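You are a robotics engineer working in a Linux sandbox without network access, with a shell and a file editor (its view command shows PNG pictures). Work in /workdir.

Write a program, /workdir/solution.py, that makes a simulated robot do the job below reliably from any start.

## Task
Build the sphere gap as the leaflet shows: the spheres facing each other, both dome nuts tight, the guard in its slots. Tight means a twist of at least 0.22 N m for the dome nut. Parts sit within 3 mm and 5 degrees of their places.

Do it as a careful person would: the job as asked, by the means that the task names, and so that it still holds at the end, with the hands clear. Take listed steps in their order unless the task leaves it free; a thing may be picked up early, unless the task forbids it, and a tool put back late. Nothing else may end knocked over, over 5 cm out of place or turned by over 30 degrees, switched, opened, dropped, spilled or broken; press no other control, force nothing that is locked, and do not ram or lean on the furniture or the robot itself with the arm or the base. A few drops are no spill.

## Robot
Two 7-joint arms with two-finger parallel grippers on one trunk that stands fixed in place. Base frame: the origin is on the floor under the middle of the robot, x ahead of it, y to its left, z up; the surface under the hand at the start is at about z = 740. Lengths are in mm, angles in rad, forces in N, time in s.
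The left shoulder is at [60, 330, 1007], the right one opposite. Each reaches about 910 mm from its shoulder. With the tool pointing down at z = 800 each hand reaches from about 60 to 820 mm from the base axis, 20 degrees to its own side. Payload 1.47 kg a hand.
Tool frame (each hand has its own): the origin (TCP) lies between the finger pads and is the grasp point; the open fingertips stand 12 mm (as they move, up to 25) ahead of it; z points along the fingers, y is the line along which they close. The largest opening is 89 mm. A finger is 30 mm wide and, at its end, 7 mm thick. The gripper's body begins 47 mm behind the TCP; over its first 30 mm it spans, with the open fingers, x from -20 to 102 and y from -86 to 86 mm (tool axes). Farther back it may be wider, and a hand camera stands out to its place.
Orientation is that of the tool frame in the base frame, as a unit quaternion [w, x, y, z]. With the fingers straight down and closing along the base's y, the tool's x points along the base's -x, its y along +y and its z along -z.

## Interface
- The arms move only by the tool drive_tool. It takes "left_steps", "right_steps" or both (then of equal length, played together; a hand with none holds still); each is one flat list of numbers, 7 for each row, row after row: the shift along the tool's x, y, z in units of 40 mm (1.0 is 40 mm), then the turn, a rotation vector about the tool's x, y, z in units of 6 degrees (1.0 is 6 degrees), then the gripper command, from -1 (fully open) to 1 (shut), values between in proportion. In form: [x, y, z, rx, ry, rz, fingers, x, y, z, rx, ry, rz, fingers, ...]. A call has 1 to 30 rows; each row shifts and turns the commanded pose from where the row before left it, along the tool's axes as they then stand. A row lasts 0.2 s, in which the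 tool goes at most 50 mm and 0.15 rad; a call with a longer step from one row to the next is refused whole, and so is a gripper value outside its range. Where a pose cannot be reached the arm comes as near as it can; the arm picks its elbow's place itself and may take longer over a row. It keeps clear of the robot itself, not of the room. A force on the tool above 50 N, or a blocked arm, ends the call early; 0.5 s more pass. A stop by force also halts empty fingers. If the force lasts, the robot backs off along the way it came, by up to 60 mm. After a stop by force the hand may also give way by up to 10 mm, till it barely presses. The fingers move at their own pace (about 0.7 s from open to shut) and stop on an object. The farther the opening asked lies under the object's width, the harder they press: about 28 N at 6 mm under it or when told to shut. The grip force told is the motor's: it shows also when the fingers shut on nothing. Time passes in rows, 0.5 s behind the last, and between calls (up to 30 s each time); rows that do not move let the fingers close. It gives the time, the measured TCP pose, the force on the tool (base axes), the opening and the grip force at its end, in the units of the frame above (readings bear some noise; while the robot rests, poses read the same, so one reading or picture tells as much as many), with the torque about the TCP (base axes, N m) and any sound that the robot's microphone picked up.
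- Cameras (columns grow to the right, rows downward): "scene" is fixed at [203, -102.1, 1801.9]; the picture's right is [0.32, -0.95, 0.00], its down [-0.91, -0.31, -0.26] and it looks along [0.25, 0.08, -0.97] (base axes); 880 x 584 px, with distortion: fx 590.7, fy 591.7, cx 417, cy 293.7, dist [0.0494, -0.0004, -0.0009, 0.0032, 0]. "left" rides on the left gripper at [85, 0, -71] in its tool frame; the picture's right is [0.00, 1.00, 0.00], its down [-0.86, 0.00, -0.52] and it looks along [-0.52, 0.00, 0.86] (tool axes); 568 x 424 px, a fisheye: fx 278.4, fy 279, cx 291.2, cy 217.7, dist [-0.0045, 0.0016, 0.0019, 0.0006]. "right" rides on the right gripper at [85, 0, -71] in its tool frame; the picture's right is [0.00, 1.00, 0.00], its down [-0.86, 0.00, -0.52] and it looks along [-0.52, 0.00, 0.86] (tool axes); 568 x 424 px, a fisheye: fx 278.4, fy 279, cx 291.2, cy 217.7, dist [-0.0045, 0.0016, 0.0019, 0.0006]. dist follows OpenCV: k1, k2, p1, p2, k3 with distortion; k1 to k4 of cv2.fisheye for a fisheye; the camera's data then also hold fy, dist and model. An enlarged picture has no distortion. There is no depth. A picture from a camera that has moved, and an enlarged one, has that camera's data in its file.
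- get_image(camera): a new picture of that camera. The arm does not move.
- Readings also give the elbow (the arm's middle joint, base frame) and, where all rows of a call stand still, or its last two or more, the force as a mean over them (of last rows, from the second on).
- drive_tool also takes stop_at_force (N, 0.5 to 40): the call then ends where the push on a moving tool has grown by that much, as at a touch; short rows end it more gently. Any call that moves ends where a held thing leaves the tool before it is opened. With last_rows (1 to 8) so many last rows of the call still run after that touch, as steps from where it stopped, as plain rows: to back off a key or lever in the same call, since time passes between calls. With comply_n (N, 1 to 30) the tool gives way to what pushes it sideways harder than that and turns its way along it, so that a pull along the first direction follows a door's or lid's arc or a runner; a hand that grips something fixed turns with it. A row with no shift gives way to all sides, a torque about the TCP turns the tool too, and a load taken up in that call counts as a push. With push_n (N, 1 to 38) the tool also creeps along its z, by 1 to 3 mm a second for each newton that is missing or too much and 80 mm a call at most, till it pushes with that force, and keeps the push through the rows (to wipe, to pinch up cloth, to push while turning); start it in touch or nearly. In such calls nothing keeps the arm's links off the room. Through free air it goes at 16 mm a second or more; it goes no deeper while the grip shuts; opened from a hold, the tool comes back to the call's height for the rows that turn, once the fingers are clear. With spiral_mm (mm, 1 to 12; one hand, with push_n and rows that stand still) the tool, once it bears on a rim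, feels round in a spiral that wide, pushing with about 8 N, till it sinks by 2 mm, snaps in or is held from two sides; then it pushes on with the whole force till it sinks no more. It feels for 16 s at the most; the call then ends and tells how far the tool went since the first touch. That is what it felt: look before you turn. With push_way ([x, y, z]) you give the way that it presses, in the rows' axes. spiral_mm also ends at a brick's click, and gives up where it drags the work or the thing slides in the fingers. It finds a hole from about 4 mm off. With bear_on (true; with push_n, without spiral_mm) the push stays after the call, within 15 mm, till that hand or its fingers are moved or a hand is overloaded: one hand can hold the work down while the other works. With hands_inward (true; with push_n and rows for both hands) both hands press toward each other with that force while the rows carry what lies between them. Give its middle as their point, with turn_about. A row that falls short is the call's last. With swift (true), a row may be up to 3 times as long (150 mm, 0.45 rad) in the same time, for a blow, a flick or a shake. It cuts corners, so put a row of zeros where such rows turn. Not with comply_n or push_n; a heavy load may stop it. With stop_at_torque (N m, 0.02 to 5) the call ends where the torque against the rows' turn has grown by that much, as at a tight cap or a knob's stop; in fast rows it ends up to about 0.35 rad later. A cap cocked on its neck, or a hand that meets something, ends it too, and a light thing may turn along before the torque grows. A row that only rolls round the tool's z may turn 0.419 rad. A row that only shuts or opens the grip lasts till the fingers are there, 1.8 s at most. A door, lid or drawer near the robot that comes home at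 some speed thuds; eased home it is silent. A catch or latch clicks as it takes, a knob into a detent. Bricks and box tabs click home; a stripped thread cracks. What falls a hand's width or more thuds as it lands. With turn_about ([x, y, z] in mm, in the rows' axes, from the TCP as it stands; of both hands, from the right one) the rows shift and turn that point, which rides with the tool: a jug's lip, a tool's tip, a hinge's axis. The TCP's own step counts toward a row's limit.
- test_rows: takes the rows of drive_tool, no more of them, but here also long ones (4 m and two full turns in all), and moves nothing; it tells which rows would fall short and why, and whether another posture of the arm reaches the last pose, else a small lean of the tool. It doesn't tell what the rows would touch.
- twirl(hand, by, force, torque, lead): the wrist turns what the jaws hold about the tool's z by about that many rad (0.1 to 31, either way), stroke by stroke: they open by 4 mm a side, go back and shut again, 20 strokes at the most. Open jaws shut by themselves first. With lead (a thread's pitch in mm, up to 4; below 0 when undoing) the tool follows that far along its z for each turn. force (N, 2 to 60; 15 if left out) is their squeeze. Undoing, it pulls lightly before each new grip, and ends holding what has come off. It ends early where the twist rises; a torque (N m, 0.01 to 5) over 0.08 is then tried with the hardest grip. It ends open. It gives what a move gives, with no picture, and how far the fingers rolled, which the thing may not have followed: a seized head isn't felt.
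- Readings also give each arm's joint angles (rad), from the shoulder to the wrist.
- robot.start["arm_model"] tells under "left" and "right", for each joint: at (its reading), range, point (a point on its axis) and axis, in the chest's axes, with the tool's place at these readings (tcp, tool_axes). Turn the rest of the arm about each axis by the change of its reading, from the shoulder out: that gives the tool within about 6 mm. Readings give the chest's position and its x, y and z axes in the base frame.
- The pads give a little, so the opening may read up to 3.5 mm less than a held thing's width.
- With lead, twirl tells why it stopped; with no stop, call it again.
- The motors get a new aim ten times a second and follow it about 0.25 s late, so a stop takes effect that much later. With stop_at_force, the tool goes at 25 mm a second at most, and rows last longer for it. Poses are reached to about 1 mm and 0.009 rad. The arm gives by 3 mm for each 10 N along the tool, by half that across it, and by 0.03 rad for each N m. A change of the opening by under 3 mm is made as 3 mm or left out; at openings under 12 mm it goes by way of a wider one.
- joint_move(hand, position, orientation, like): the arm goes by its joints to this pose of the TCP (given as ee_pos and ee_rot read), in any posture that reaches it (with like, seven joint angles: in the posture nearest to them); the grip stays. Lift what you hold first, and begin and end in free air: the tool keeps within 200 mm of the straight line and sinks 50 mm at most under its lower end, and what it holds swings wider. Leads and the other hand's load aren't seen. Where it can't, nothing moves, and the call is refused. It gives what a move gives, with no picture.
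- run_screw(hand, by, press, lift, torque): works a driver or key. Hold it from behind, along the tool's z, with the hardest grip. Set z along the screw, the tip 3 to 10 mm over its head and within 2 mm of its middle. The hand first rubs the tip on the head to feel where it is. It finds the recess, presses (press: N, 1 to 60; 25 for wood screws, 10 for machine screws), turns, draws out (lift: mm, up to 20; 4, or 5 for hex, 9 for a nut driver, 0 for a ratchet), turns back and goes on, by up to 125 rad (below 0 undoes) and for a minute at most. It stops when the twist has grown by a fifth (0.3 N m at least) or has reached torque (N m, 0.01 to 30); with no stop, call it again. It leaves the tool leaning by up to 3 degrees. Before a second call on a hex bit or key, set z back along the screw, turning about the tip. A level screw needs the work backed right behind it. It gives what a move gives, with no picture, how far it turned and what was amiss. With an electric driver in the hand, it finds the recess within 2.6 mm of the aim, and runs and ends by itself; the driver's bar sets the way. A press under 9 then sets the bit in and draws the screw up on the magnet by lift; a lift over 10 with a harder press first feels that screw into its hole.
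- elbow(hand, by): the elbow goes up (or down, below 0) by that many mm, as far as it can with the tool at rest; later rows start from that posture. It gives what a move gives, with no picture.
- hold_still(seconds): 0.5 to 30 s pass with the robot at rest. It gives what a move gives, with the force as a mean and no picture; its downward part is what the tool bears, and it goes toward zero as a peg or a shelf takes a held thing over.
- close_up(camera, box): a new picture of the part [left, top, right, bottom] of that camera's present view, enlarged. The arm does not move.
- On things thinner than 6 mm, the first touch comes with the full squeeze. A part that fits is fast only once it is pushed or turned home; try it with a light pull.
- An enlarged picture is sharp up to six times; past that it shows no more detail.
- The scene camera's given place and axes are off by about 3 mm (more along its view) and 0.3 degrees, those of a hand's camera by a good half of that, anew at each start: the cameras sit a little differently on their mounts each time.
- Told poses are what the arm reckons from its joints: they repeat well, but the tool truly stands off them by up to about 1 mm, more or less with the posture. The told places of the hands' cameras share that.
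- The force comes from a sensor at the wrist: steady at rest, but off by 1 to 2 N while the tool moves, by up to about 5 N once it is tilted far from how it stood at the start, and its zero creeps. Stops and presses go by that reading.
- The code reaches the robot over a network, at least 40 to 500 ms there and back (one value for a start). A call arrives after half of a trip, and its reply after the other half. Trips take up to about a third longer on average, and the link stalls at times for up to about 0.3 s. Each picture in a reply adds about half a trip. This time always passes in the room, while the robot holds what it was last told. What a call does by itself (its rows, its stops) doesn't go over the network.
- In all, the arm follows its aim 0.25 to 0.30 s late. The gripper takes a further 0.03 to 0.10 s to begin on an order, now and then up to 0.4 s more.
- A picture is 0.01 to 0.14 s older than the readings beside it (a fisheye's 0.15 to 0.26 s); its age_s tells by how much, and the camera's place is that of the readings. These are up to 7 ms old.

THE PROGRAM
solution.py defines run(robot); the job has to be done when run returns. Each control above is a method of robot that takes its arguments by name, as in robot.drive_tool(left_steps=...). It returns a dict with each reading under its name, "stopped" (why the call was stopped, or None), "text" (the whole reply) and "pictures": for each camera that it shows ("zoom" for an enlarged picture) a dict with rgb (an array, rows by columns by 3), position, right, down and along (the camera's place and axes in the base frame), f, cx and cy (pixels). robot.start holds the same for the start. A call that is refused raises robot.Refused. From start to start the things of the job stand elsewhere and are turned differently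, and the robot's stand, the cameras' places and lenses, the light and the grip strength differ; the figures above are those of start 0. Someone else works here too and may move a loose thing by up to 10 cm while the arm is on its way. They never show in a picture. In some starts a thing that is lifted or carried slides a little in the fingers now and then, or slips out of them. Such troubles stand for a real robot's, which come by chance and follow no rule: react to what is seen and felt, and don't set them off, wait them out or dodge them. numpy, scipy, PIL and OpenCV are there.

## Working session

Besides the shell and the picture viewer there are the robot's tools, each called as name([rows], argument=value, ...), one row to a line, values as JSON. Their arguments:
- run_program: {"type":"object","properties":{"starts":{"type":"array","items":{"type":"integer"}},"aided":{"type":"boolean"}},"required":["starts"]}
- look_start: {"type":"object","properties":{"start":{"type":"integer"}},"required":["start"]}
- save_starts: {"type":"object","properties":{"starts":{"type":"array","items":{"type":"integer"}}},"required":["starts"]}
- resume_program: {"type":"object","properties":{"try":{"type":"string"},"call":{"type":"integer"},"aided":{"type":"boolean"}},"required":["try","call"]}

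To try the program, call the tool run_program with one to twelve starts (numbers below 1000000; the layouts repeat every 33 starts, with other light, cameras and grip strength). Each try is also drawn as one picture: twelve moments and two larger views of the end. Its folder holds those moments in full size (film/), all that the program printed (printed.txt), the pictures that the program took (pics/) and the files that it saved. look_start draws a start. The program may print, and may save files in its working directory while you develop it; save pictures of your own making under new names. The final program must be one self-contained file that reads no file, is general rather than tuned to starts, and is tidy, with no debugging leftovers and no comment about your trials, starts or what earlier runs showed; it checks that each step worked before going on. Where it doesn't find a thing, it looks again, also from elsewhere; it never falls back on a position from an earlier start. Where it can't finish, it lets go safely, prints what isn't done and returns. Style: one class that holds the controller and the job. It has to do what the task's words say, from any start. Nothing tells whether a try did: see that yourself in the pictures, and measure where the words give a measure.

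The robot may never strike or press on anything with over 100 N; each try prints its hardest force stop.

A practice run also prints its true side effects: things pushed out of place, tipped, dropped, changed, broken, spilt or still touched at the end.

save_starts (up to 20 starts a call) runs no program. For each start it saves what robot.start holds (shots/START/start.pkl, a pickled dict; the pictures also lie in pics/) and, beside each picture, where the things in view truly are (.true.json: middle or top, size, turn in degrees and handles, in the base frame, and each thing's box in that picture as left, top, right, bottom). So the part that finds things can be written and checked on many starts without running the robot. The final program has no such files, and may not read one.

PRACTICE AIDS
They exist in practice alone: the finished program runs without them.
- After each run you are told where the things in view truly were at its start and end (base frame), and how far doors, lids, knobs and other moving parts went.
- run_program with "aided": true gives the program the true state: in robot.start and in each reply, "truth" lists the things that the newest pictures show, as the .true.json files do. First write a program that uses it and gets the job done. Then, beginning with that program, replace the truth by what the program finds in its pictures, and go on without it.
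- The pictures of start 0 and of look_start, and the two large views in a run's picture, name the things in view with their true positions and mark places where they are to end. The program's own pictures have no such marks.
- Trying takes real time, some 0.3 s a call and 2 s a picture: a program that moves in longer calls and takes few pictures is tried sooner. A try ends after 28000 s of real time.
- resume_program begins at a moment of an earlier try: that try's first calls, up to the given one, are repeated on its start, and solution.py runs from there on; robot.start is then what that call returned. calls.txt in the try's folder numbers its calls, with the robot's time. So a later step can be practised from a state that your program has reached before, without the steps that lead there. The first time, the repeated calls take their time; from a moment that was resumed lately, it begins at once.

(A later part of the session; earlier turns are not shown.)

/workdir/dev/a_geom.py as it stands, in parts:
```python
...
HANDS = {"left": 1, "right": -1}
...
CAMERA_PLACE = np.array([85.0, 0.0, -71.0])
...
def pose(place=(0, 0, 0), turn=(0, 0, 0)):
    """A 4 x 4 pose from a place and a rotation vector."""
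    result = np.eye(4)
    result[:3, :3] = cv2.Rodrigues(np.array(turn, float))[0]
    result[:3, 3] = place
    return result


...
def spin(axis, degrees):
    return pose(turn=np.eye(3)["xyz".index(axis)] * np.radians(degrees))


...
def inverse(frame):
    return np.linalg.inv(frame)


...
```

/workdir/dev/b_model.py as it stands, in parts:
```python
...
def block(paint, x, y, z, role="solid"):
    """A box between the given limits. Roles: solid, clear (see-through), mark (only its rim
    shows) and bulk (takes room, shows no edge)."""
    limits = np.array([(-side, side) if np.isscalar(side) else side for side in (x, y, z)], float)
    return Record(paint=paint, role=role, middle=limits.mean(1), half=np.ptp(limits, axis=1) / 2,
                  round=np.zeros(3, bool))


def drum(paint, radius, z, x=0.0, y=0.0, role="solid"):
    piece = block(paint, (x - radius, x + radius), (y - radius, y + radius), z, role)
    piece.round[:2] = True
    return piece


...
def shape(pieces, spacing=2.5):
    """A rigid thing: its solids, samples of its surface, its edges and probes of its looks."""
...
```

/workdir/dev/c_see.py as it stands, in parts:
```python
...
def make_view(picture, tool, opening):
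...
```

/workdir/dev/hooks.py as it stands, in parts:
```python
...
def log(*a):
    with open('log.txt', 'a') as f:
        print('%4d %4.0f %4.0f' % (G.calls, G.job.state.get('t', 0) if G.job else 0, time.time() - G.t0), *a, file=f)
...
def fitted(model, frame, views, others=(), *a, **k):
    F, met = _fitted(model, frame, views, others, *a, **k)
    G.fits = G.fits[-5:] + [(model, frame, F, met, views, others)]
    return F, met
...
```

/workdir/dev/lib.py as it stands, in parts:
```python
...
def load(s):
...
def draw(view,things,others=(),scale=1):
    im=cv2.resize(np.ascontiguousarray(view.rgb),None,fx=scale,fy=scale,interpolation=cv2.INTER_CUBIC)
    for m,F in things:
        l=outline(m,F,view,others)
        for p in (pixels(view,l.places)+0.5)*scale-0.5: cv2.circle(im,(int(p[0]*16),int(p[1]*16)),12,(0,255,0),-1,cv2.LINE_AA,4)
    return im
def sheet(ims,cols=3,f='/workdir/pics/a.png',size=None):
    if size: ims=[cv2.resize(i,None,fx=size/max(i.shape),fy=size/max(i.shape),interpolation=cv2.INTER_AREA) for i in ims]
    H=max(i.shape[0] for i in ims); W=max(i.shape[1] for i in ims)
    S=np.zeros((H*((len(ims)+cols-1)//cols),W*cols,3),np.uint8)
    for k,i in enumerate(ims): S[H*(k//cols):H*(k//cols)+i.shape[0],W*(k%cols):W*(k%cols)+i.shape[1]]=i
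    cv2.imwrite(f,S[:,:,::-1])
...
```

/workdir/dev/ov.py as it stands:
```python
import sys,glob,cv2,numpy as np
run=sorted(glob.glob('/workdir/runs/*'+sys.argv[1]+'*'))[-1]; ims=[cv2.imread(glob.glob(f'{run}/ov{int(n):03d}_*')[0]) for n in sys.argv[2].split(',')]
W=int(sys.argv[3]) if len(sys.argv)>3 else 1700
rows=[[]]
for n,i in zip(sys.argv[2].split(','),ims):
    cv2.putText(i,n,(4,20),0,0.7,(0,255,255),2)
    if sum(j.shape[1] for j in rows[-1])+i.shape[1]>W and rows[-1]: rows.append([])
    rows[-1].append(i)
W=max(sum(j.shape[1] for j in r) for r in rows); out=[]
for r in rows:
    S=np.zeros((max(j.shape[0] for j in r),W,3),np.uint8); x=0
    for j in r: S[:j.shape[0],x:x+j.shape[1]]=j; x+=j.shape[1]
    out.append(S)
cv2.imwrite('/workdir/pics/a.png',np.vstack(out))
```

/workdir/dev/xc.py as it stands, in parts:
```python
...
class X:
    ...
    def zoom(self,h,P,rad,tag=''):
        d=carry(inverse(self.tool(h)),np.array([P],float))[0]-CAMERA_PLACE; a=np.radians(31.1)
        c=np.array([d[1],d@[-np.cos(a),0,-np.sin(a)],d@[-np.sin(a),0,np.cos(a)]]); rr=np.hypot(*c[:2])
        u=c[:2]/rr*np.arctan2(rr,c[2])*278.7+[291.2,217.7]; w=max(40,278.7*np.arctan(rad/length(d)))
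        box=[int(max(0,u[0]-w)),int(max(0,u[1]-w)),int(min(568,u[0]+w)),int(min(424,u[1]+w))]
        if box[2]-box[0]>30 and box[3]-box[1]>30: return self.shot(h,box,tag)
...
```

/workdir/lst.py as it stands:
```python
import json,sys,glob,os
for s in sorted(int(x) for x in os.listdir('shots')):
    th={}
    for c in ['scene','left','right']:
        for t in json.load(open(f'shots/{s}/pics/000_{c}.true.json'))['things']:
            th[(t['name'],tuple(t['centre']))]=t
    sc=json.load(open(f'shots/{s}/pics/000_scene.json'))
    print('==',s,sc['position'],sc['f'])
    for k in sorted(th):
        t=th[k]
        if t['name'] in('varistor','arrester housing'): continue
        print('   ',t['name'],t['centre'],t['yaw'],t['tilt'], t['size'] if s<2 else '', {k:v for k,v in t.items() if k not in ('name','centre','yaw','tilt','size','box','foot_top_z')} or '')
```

```bash
cd /workdir/runs; grep -v "roll" 019_start102/log.txt | cut -c10-230 | sed 's/ov[0-9]* //; s/  */ /g' | sed -n 3,75p
```

```text
 85 PLAN seat left post[315.4 161. 802. ] t0 y148 -> [490.1 114.6 756. ] cost 0.5 care 1.0 w24 open 44 depth 8 tilt 0/0 yaw 148/90
 109 confirm 2.0 d[ 1.5 -0.9 -0.1] r[ 0. -0.2 -0.7] met 0.53 n9 fresh 0.60 ERR[-0.1 -0.9 0. ] true t0 y-33
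 115 confirm 0.2 d[-0. -0.1 0. ] r[-0. -0.1 -0.2] met 0.52 n2 fresh 0.56 ERR[-0.2 -1. 0. ] true t0 y-33
 118 pick True width 23.9 [0.1, -0.3, 0.1] inhand true [-0.5 -0.3 54.9] est [-0.6 -0.2 54.9]
 126 sight 1.8 d[-0.7 1.4 -0.5] r[ 0. 0.2 -0.3] met 0.53 n2 w 23.9 ERR[-0.3 1.1 -0.2] true t1 y-90 inhand true [-0.9 0.2 55.2] est [-2. 0.5 55.4]
 134 sight 2.2 d[ 1.3 -0.2 0. ] r[-0.1 -0.8 -0.3] met 0.66 n2 w 23.9 ERR[ 0.3 1.2 -0.7] true t1 y-89 inhand true [-0.5 -0.5 54.7] est [-1.8 -0.8 55.4]
 140 lower 14.3 [0.3, 0.5, -2.4] stopped in row 8 (
 150 sight 0.6 d[-0.2 -0.3 0.3] r[ 0.1 -0.1 -0.1] met 0.67 n2 w 23.9 ERR[ 0.1 0.7 -0.4] true t0 y-89 inhand true [-0.8 -0.5 54.7] est [-1.5 -0.6 55.1]
 159 lower 0.1 [1.4, 0.4, -1.9] stopped in row 19 
 164 seated post#[490. 115.1 817.5] t0 y90 d[-0.2 0.5 -0.6] r[-0.3 0. 0.1] met 0.65 n2 ERR[ 0. 0.1 -0.5] true t0 y-89
 175 PLAN seat left post[311.6 285.6 802. ] t0 y-97 -> [490.4 -35.4 756. ] cost 0.9 care 1.0 w24 open 44 depth 8 tilt 0/0 yaw -97/-90
 184 confirm 1.7 d[-0.7 -0.8 -0. ] r[ 0.1 -0.1 -1.4] met 0.49 n9 fresh 0.61 ERR[-0.1 -0.3 0. ] true t0 y-99
 188 confirm 0.5 d[-0.2 -0.4 0. ] r[ 0.1 -0.1 0.1] met 0.60 n2 fresh 0.62 ERR[-0.3 -0.7 0. ] true t0 y-99
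 193 pick True width 23.9 [0.1, -0.2, 0.2] inhand true [ 0. 0.4 53.9] est [-0.7 0.2 53.9]
 204 sight 1.1 d[-0.1 1. -0.2] r[-0.1 -0.1 0.2] met 0.58 n2 w 23.9 ERR[ 0.4 -0. -0.2] true t0 y-90 inhand true [ 0.3 -0.3 53.9] est [ 0.3 0.1 54.1]
 211 sight 1.4 d[ 0.2 -0.7 1. ] r[ 0.1 -0.3 -0.4] met 0.62 n2 w 23.9 ERR[ 0.3 -0.5 0.6] true t0 y-90 inhand true [ 0.1 -0. 53.7] est [-0.4 0.3 53.1]
 221 lower 0.8 [0.1, 0.2, -1.8] stopped in row 20 
 226 seated post#[490.6 -35.9 819. ] t0 y-90 d[-0.1 -0.4 0.2] r[ 0. -0. 0.3] met 0.60 n2 ERR[ 0.6 -0.9 1. ] true t0 y-90
 237 PLAN seat right electrode[402.7 -54. 756.9] t85 y99 -> [490.5 -35.9 868. ] cost 3.8 care 1.0 w24 open 44 depth 4 tilt 15/1 yaw 99/90
 246 confirm 1.2 d[ 0.2 0.6 -1. ] r[-0.4 -0.4 -0.1] met 0.55 n9 fresh 0.55 ERR[-0. 0.6 -0.5] true t4 y99
 250 confirm 1.2 d[ 0.1 1. -1.1] r[ 0.2 -0.4 -0.1] met 0.61 n2 fresh 0.56 ERR[ 0. 1.6 -0.3] true t4 y99
 254 pick True width 23.6 [-0.6, -0.1, -0.1] inhand true [-47.7 0.4 19.9] est [-49.3 0.2 20.4]
 263 sight 2.1 d[ 0.1 -1.6 0.7] r[-0.4 -0. 0.2] met 0.66 n2 w 23.6 ERR[-0.3 -0.8 -0.1] true t16 y91 inhand true [-48.4 -0.1 19.6] est [-47.7 0.2 19.7]
 271 sight 1.0 d[-0.1 -0.6 0.4] r[ 0.2 -0. -0.1] met 0.63 n2 w 23.6 ERR[-0.3 -1. 0.6] true t15 y90 inhand true [-48.1 -0. 19.8] est [-47.1 0.3 19.3]
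 279 lower 0.2 [-0.7, 0.1, 0.5] stopped in row 18 
 285 seated electrode#[490.6 -30.9 867.8] t90 y91 d[ 0.2 0.5 -0.5] r[-0.1 -0. 0.4] met 0.67 n2 ERR[-0.4 0.1 0.8] true t17 y91
 290 PLAN seat left electrode[422.6 280.7 774.2] t88 y-85 -> [489.9 115.2 866.5] cost 1.8 care 1.0 w24 open 44 depth 9 tilt 2/1 yaw -85/-90
 297 confirm 5.2 d[ 1.7 -1.5 2.4] r[1.9 0.5 1.6] met 0.51 n9 fresh 0.70 ERR[ 1.3 -1.7 -0.4] true t0 y-84
 300 confirm 1.6 d[-0.2 -0.8 -0.5] r[-0.2 -0.3 0.6] met 0.55 n2 fresh 0.64 ERR[ 1. -2.5 -0.9] true t0 y-84
 304 pick True width 23.9 [0.1, 0.5, 0.5] inhand true [-53.9 0.2 15.6] est [-55.4 0.1 16.5]
 314 sight 2.3 d[-1.4 0.3 1.4] r[ 0.5 -0. -0.2] met 0.71 n2 w 23.9 ERR[-1.5 -1. 0.3] true t1 y-90 inhand true [-54.1 0.2 15.3] est [-55.1 -1.3 15.1]
 320 sight 2.4 d[ 1. 1.8 -1. ] r[ 0.2 0. -0.2] met 0.70 n2 w 23.9 ERR[-0.1 0.1 -0.3] true t0 y-90 inhand true [-53.4 -0.2 15.7] est [-53.3 -0.2 16. ]
 328 lower 0.0 [0.0, 0.5, 0.7] stopped in row 19 
 333 seated electrode#[490. 110.1 866.7] t90 y-90 d[ 0.2 -0.5 -0.3] r[ 0.8 0.1 -0. ] met 0.66 n2 ERR[ 0. 0.1 -0.3] true t0 y-90
 337 PLAN seat right nut[ 388.3 -211. 751.9] t0 y-125 -> [490.5 -35.9 877. ] cost 1.2 care 1.0 w33 open 53 depth 7 tilt 0/0 yaw 60/75
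 344 confirm 1.0 d[ 0.4 0.9 -0.1] r[ 0. -0. -0.1] met 0.52 n9 fresh 0.49 ERR[ 0.7 0.9 -0.1] true t0 y37
 348 confirm 1.0 d[ 0.8 0.5 -0. ] r[0. 0. 0.2] met 0.64 n2 fresh 0.57 ERR[ 1.5 1.4 -0.1] true t0 y37
 352 pick True width 34.1 [0.0, 0.1, -0.3] inhand true [ 0.8 0.2 15. ] est [ 0.2 0. 15.1]
 364 sight 0.7 d[-0.1 -0.4 -0.5] r[ 0.1 -0. 0. ] met 0.69 n2 w 34.1 ERR[ 0.3 -0.2 0. ] true t0 y52 inhand true [ 0.6 0.3 15.6] est [ 0.7 -0.1 15.6]
 370 sight 1.2 d[-0.3 -0.8 0.8] r[ 0.1 -0. 0. ] met 0.69 n2 w 34.1 ERR[ 0.1 -0.6 0.9] true t0 y52 inhand true [ 1. 0.3 15.7] est [ 1.5 0.1 14.8]
 378 lower -0.2 [-1.1, 0.3, -0.2] stopped in row 10 
 384 seated nut#[490.5 -35.9 888.8] t0 y-110 d[-0.2 0. 0.1] r[-0. 0. 0.1] met 0.67 n2 ERR[ 0.5 -0.9 0.8] true t0 y52
 543 tightened True
 551 PLAN PARK right nut[ 450.7 -287.2 751.9] t0 y155 -> [ 370.9 -240.7 740. ] cost 5.2 care 1.0 w33 open 53 depth 4 tilt 15/15 yaw -60/-60
 565 confirm 0.4 d[-0.2 0.1 -0.1] r[-0. 0. -0.6] met 0.50 n9 fresh 0.49 ERR[ 0.5 -0.1 -0.1] true t0 y109
 570 confirm 0.5 d[-0.5 -0. -0. ] r[-0. -0. 0.] met 0.57 n2 fresh 0.53 ERR[ 0. -0.1 -0.1] true t0 y109
 574 pick True width 33.2 [0.3, 0.6, 0.0] inhand true [-0.4 0.1 19.1] est [-0.5 0. 19.2]
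 580 sight 0.4 d[ 0.3 0.2 -0.1] r[-0.2 -0.1 -0. ] met 0.61 n2 w 33.2 ERR[ 0.6 -0.3 -0.3] true t0 y109 inhand true [ 0.1 0.1 18.9] est [-0.4 0.4 19.3]
 587 lower -0.4 [0.5, 0.9, -0.1] stopped in row 10 
 592 confirm 0.8 d[-0.3 0.8 -0. ] r[-0. 0. -0.1] met 0.67 n3 fresh 0.51 ERR[ 0.6 -0.1 -0.1] true t0 y110
 600 PLAN seat right nut[ 370.6 -240.1 751.9] t0 y155 -> [489.9 115.2 875.5] cost 2.0 care 1.0 w33 open 53 depth 7 tilt 0/0 yaw 135/101
 613 confirm 0.9 d[ 0.5 -0.4 -0.2] r[-0. 0. 0.7] met 0.67 n3 fresh 0.54 ERR[ 1.1 -0.5 -0.1] true t0 y110
 617 confirm 0.2 d[-0.1 -0.1 -0.1] r[0. 0. 0.2] met 0.54 n3 fresh 0.52 ERR[ 1. -0.6 -0.1] true t0 y110
 621 pick True width 34.1 [-0.7, 0.0, 0.0] inhand true [-0.8 -0. 15.4] est [ 0.4 -0.3 15.5]
 632 sight 0.8 d[-0.4 0.7 0.2] r[ 0. -0. -0.] met 0.64 n2 w 34.1 ERR[-0.1 -0.2 -0. ] true t0 y75 inhand true [-0.5 -0.2 15.3] est [-0.4 -0. 15.3]
 639 sight 0.6 d[-0.2 0.4 -0.4] r[-0. -0. -0.] met 0.65 n2 w 34.1 ERR[ 0.1 0.5 -0.4] true t0 y75 inhand true [-0.4 0.4 15.3] est [-0.8 0.1 15.7]
 645 lower 0.6 [-0.2, -0.1, 0.8] stopped in row 10 
 651 seated nut#[489.8 115.2 887.8] t0 y121 d[-0. -0.2 -0.1] r[ 0. 0. -0.] met 0.63 n2 ERR[-0.2 0.2 -0.2] true t0 y75
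 791 tightened True
 791 PLAN seat right guard[ 502.8 -160.3 823.9] t0 y-19 -> [490.3 39.6 754. ] cost 1.3 care 1.0 w68 open 88 depth 12 tilt 15/15 yaw -19/-90
 800 confirm 0.5 d[ 0.3 -0.3 -0.6] r[ 0. 0.2 -0.1] met 0.40 n9 fresh 0.43 ERR[ 0.1 0.4 -0.1] true t0 y-20
 804 confirm 0.4 d[ 0. -0.4 -0.1] r[0. 0. 0.] met 0.30 n2 fresh 0.33 ERR[ 0.2 0. -0.1] true t0 y-20
 808 pick True width 67.9 [-0.4, -0.4, 1.0] inhand true [-14.8 0.1 59.5] est [-15. 0.2 59.6]
 818 sight 1.6 d[-0.3 -0.1 -1.3] r[ 0. -0.3 0.1] met 0.49 n2 w 67.9 ERR[-0.2 -0.3 -2. ] true t0 y-90 inhand true [-14.7 0.1 58.9] est [-15.5 -0.1 60.8]
 830 sight 1.1 d[0.4 0.8 0.1] r[-0.2 -0.2 -0.1] met 0.52 n2 w 67.9 ERR[ 0.4 -0.4 -1.4] true t0 y-90 inhand true [-13.9 -0.1 59.6] est [-14.6 0.3 60.9]
 838 lower -1.5 [-1.7, -0.4, 0.8] stopped in row 14 
 843 seated guard[491.5 37.1 835. ] t1 y-90 d[ 0.8 -3.5 -1.3] r[-0.6 -0.4 -0.2] met 0.57 n1 ERR[ 1.5 -2.9 -3. ] true t0 y-90
 888 seated guard#[490.7 40.2 836.2] t1 y90 d[-0.2 0.3 1.6] r[ 0.1 -0.5 -0.1] met 0.49 n2 ERR[ 0.7 0.2 -1.8] true t0 y-90
 888 survey base[490.3 39.6 756.6] t0 y90 ; post#[490. 115.1 817.5] t0 y90 ERR[ 0. 0.1 -0.5] tru; post#[490.6 -35.9 819. ] t0 y-90 ERR[ 0.6 -0.9 1. ] tru; electrode#[490.6 -30.9 867.8] t90 y91 ERR[0.6 0.1 0.8] tru; 
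 888 END
```

View /workdir/runs/019_start104/film.png

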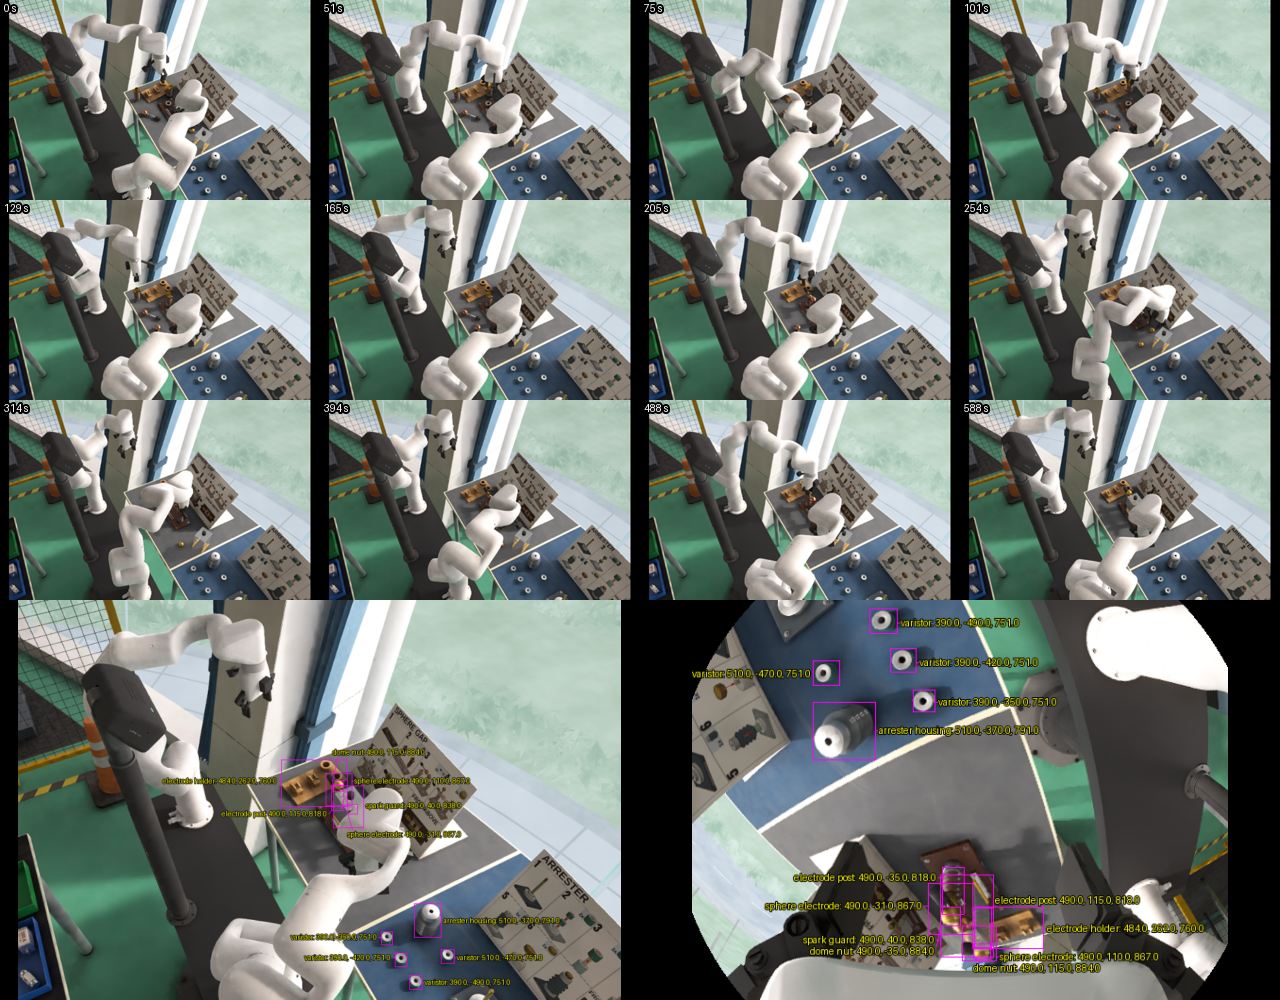

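```bash
cd /workdir; python3 lst.py | grep electrode | grep -v "post\|holder" | awk '{print $7}' | sort -n | uniq -c | tr '\n' ';'; echo; grep -h "PLAN seat.*guard" -A8 runs/019_start1{04,12,26}/log.txt | cut -c15-200 | sed 's/  */ /g'; grep "guard" -A6 runs/019_start102/log.txt | grep -o "ov[0-9]*" | tr '\n' ' '; python3 dev/ov.py 019_start102 35,36,37,38,39
```

```text
      7 0;      6 1;      2 3;     26 4;      1 7;      3 9;      5 12;      2 17;      1 19;      1 22;      1 23;      1 27;      1 28;      1 34;      1 40;      1 56;      1 74;      1 100;      2 101;      1 113;      1 118;      1 121;      2 124;      1 127;      1 146;      1 164;
 PLAN seat right guard[ 508.6 -246.7 823.9] t0 y22 -> [490.1 40. 754. ] cost 1.6 care 1.0 w68 open 88 depth 12 tilt 15/15 yaw -158/-90
 confirm 0.5 ov036 d[-0.1 0.5 -0.6] r[-0.2 0.5 -0.1] met 0.47 n9 fresh 0.45 ERR[-0.5 -0.2 -0.1] true t0 y-158
 confirm 1.0 ov037 d[ 0.9 0. -0.2] r[-0. -0. 0.] met 0.43 n2 fresh 0.48 ERR[ 0.4 -0.1 -0.1] true t0 y-158
 pick True width 68.0 [1.6, 0.0, 0.0] inhand true [-13.7 -0.6 57.9] est [-13.7 0.6 58.1]
 sight 1.4 ov038 d[-0.9 -0.5 -0.9] r[0.1 0. 0.1] met 0.53 n2 w 68.0 ERR[ 0.5 0.3 -1.6] true t0 y-90 inhand true [-14.3 -0.8 57.3] est [-14.5 -0.3 58.8]
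 sight 1.3 ov039 d[-0.3 -0.4 -0.4] r[-0.4 -0.1 0.2] met 0.51 n2 w 68.0 ERR[ 0.4 -0.9 -0.9] true t0 y-90 inhand true [-13.8 -1. 58.4] est [-14.9 -0.6 59.1]
 lower -1.4 [1.5, -0.4, 0.5] stopped in row 14 
 seated guard#[490.7 40.2 835.8] t0 y90 ov040 d[ 0.2 0.4 -0.7] r[ 0. -0.1 0. ] met 0.46 n2 ERR[ 0.7 0.2 -2.2] true t0 y-90
 END

 PLAN seat right guard[359.1 -25.9 823.9] t0 y-67 -> [490.2 39.2 754. ] cost 0.4 care 1.0 w68 open 88 depth 12 tilt 0/0 yaw -67/-90
 confirm 0.4 ov032 d[ 0.3 -0.1 -0.6] r[ 0.2 0.1 -0.1] met 0.48 n9 fresh 0.48 ERR[ 0.4 -0. -0.1] true t0 y113
 confirm 0.3 ov033 d[-0.2 0.1 -0.1] r[-0.4 -0.1 -0.1] met 0.47 n2 fresh 0.48 ERR[ 0.2 0. -0.1] true t0 y113
 pick True width 68.1 [-0.2, 0.4, 0.0] inhand true [ 1.4 -0.1 60.5] est [ 0.1 0.6 60.6]
 sight 1.5 ov034 d[-0.1 0.3 -0.3] r[-0.8 0.1 0.2] met 0.57 n2 w 68.1 ERR[ 0.1 -0.8 -1.2] true t0 y90 inhand true [ 1.1 0.4 59.7] est [ 0.4 0.5 60.9]
 sight 1.1 ov035 d[-0.3 -0.4 -0.4] r[ 0.2 -0.2 0. ] met 0.60 n2 w 68.1 ERR[ 0.1 -1. -1.5] true t0 y90 inhand true [ 1. 0.1 59.8] est [-0. 0.2 61.3]
 lower 5.7 [-0.4, 0.4, -1.7] stopped in row 9 (
 sight 1.3 ov036 d[-0.3 -0.1 -0.5] r[-0.6 -0. 0. ] met 0.59 n2 w 68.1 ERR[-0.1 -0.3 -1.1] true t0 y90 inhand true [ 0.2 0. 60.7] est [-0.1 -0.1 61.8]
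 lower -0.7 [-0.6, -0.2, 0.7] stopped in row 14 

 PLAN seat right guard[ 502.6 -186.6 823.9] t0 y104 -> [538.9 40. 754. ] cost 0.6 care 1.0 w68 open 88 depth 12 tilt 0/0 yaw 104/90
 confirm 0.3 ov032 d[ 0.2 0.1 -0.4] r[ 0.1 0. -0.1] met 0.51 n9 fresh 0.49 ERR[-0.2 0.5 -0.1] true t0 y104
 confirm 0.4 ov033 d[ 0.3 -0.1 -0.1] r[ 0.3 0.1 -0. ] met 0.53 n2 fresh 0.55 ERR[ 0.2 0.4 -0.1] true t0 y104
 pick True width 67.9 [0.3, -0.1, -0.2] inhand true [ 0.1 -0.6 60.9] est [-0.4 0.1 61.1]
 sight 1.5 ov034 d[ 0.3 0.3 -0.7] r[0.5 0.1 0.1] met 0.61 n2 w 67.9 ERR[-0.9 -0.2 -1.1] true t0 y90 inhand true [-0.9 -1.1 60.7] est [-0.7 -0.1 61.8]
 sight 1.8 ov035 d[-0.4 -0.2 -1.3] r[-0.3 -0.1 0. ] met 0.54 n2 w 67.9 ERR[-1.6 1. -2.1] true t1 y90 inhand true [ 0.5 -1.3 61. ] est [-0.5 0.3 63.1]
 lower -2.0 [0.4, -0.7, -0.3] stopped in row 14 
 seated guard#[539.1 40.6 836.1] t0 y90 ov036 d[0.2 0. 0.2] r[-0.3 -0. 0. ] met 0.53 n2 ERR[-0.9 0.6 -1.9] true t0 y90
 END
ov002 ov003 ov004 ov005 ov037 ov038 ov039 ov040 ov041 ov042 
```

View /workdir/pics/a.png

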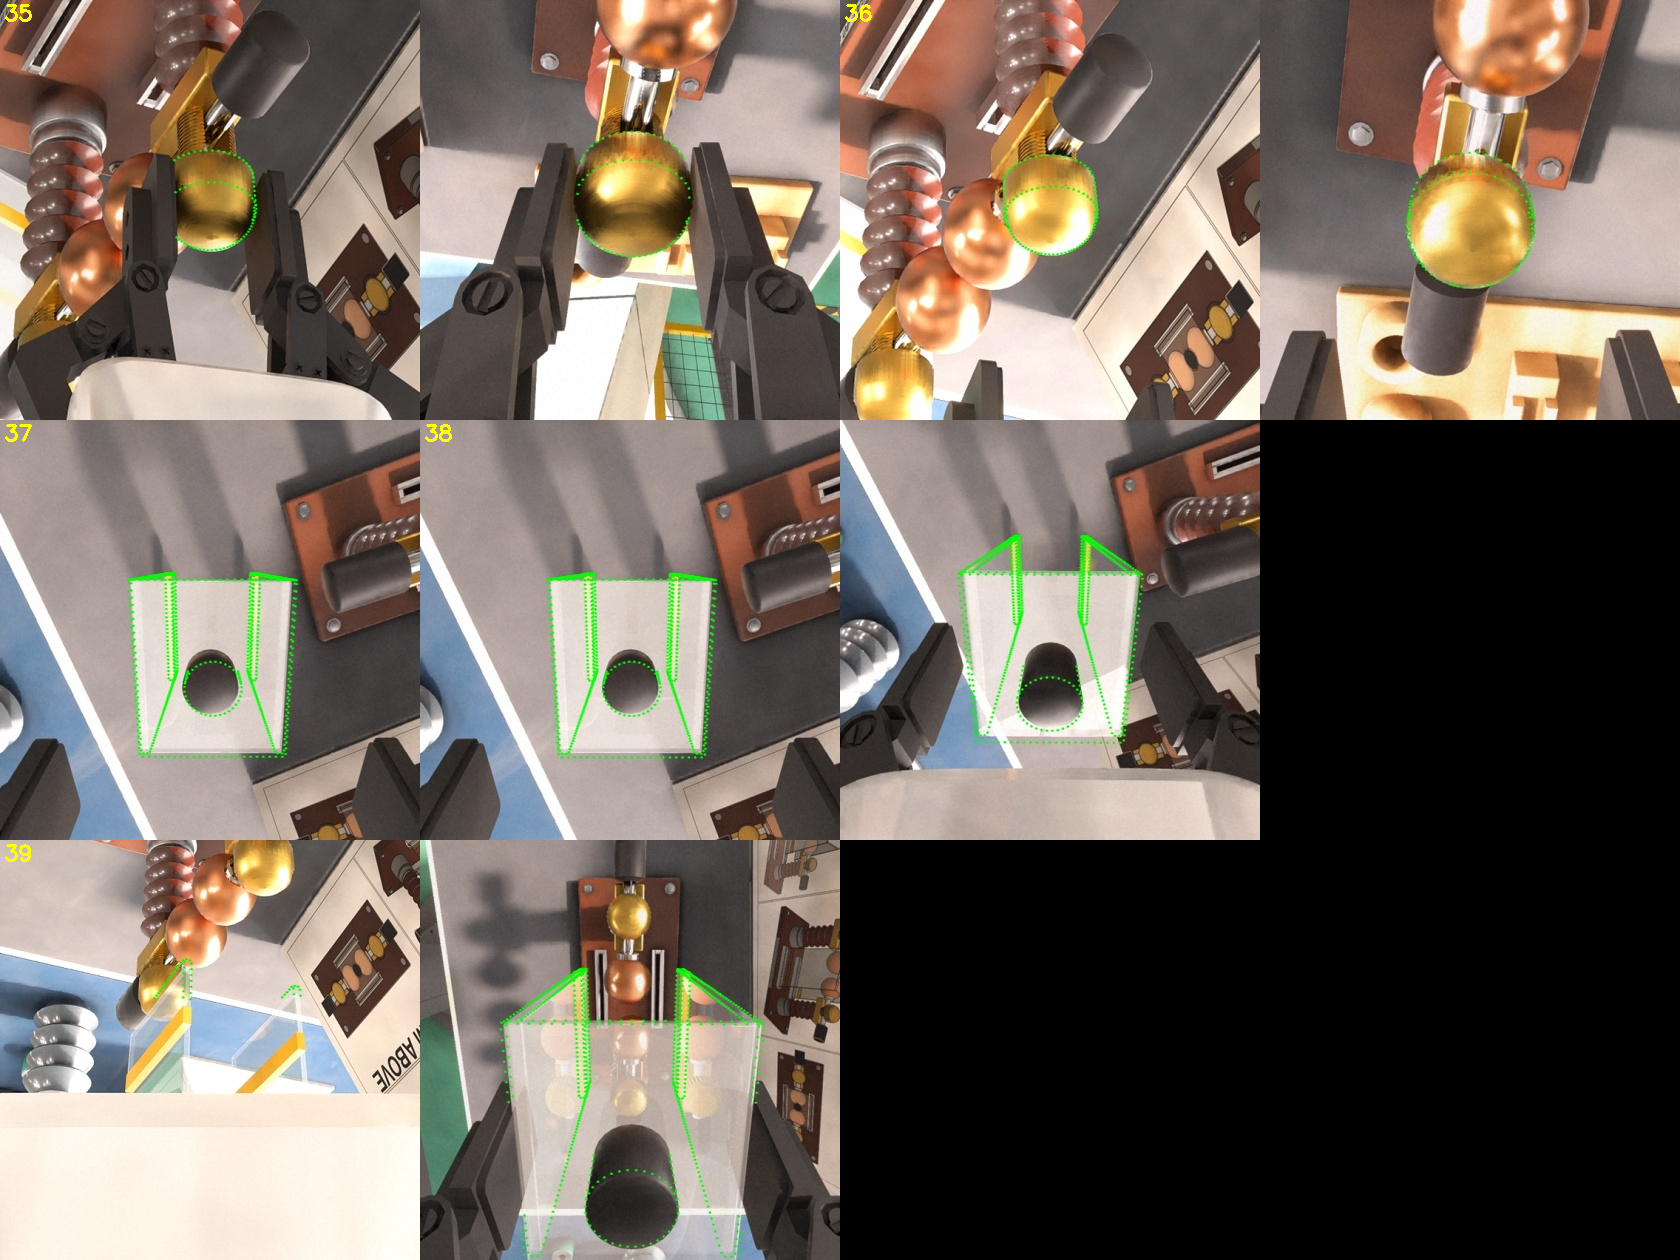

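```bash
cd /workdir/runs/019_start102/pics; ls | grep json | head -24 | tr '\n' ' '; echo; cat 009_left.json; echo; cat $(ls | grep "zoom.json" | head -1); echo; ls | grep zoom.json | tail -24 | tr '\n' ' '; ls | grep true | head -3
```

```text
000_left.json 000_right.json 000_scene.json 002_left.json 003_right.json 005_left.json 006_right.json 009_left.json 010_right.json 011_zoom.json 012_zoom.json 014_left.json 015_right.json 018_left.json 019_right.json 020_zoom.json 021_zoom.json 023_left.json 024_right.json 030_zoom.json 034_zoom.json 042_zoom.json 043_zoom.json 049_zoom.json 
{"position": [296.3, 186.7, 1145.6], "right": [-0.2609, 0.9653, -0.0044], "down": [0.8235, 0.2249, 0.5209], "along": [0.5039, 0.1324, -0.8536], "f": 278.4, "cx": 291.2, "cy": 217.7, "fy": 279.0, "dist": [-0.0045, 0.0016, 0.0019, 0.0006], "model": "fisheye", "age_s": 0.233}
{"position": [296.7, 186.4, 1145.6], "right": [-0.2623, 0.965, -0.0036], "down": [0.8239, 0.2258, 0.5199], "along": [0.5024, 0.1335, -0.8543], "f": 681.0, "cx": 669.7, "cy": 448.0, "age_s": 0.253}
296_zoom.json 304_zoom.json 305_zoom.json 306_zoom.json 312_zoom.json 316_zoom.json 323_zoom.json 324_zoom.json 329_zoom.json 330_zoom.json 338_zoom.json 339_zoom.json 344_zoom.json 346_zoom.json 409_zoom.json 412_zoom.json 419_zoom.json 420_zoom.json 426_zoom.json 427_zoom.json 434_zoom.json 435_zoom.json 455_zoom.json 456_zoom.json 
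```

```bash
cd /workdir/dev; cat >> lib.py <<'EOF'
def run_view(run,f,opening=89.):
    L=open(run+'/log.txt').readline()
    M=dict(zip(HANDS,[pose(eval('['+a+']'),np.radians(eval(b))) for a,b in re.findall(r'array\(\[(.*?)\]\), (\[.*?\])',L)]))
    C=pose(CAMERA_PLACE); C[:3,:3]=Rotation.from_matrix(np.array([[0,1,0],[-.857,0,-.515],[-.515,0,.857]]).T).as_matrix()
    p=json.load(open(f)); p['rgb']=cv2.imread(f[:-4]+'png')[:,:,::-1]; v=make_view(p,np.eye(4),opening); v.tool=v.told@inverse(C); v.mounts=M
    return v
EOF
cat > t14.py <<'EOF'
from lib import *
D=[]
for s,place,yaw,bx,back in ((104,(509,-246),-158,490,8),(126,(503,-187),104,540,8),(112,(359,-26),113,490,10)):
    run=glob.glob(f'/workdir/runs/019_start{s}')[0]; Z=sorted(glob.glob(run+'/pics/*zoom.json'))
    def V(fs,sides):
        out=[]
        for f,h in zip(fs,sides): v=run_view(run,f,84.); v.camera=v.told@v.mounts[h]; out.append(v)
        return out
    D.append((pose((*place,740))@spin('z',yaw),V(Z[-back:-back+2],['right']*2)))
    D.append((pose((bx,40,754))@spin('z',90),V(Z[-2:],['left','right'])))
def model(p):
    top,th,hl,hw,kr,kt,y0,y1,wall=p
    return shape([block("glass", hl, hw, (top-th, top), "clear"), drum("black", kr, (top, kt))]
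        + [piece for side in (1, -1) for piece in (
            block("glass", hl, side * (hw-wall/2) + np.array([-wall/2, wall/2]), (0, top-th), "clear"),
            block("yellow", hl+0.2, side * (hw-wall/2) + np.array([-wall/2-.2, wall/2+.2]), (y0, y1)))], 3)
probes=lambda *a:None
def score(p,show=False):
    m=model(p); r=[fitted(m,F,V,(),3,(1,1,0.01,1e-3,1e-3,0.02)) for F,V in D]
    if show:
        print([round(x[1],2) for x in r],[fitted(m,F,V,(),5,(2,2,2,.03,.03,0.05))[0][2,3].round(1) for F,V in D]); sheet([draw(v,[(m,x[0])]) for x,(F,V) in zip(r,D) for v in V][:6],3,size=560)
    return np.mean([x[1] for x in r])
p=np.array([148,3.5,40,34,11,167.7,20.4,28,4.]); best=score(p,True)
for it,st in enumerate((1,0.5,0.3)):
    for i in range(len(p)):
        for sg in (1,-1):
            while True:
                q=p.copy(); q[i]+=sg*st; sc=score(q)
                if sc>best+0.0005: p,best=q,sc
                else: break
    print(p,best,flush=True)
score(p,True)
EOF
timeout 560 python3 t14.py
```

```text
[np.float64(0.41), np.float64(0.3), np.float64(0.5), np.float64(0.35), np.float64(0.44), np.float64(0.39)] [np.float64(738.3), np.float64(751.1), np.float64(737.7), np.float64(751.5), np.float64(737.2), np.float64(751.7)]
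[148.    3.5  40.   34.   11.  166.7  20.4  28.    4. ] 0.40254591561467407
[148.    3.5  40.   34.   11.  166.7  20.9  27.5   4. ] 0.4047945316362213
[147.7   3.2  40.   34.   10.7 166.7  20.9  27.5   4. ] 0.4086087607025779
[np.float64(0.43), np.float64(0.31), np.float64(0.5), np.float64(0.36), np.float64(0.45), np.float64(0.4)] [np.float64(738.4), np.float64(751.3), np.float64(738.0), np.float64(751.5), np.float64(737.5), np.float64(751.9)]
```

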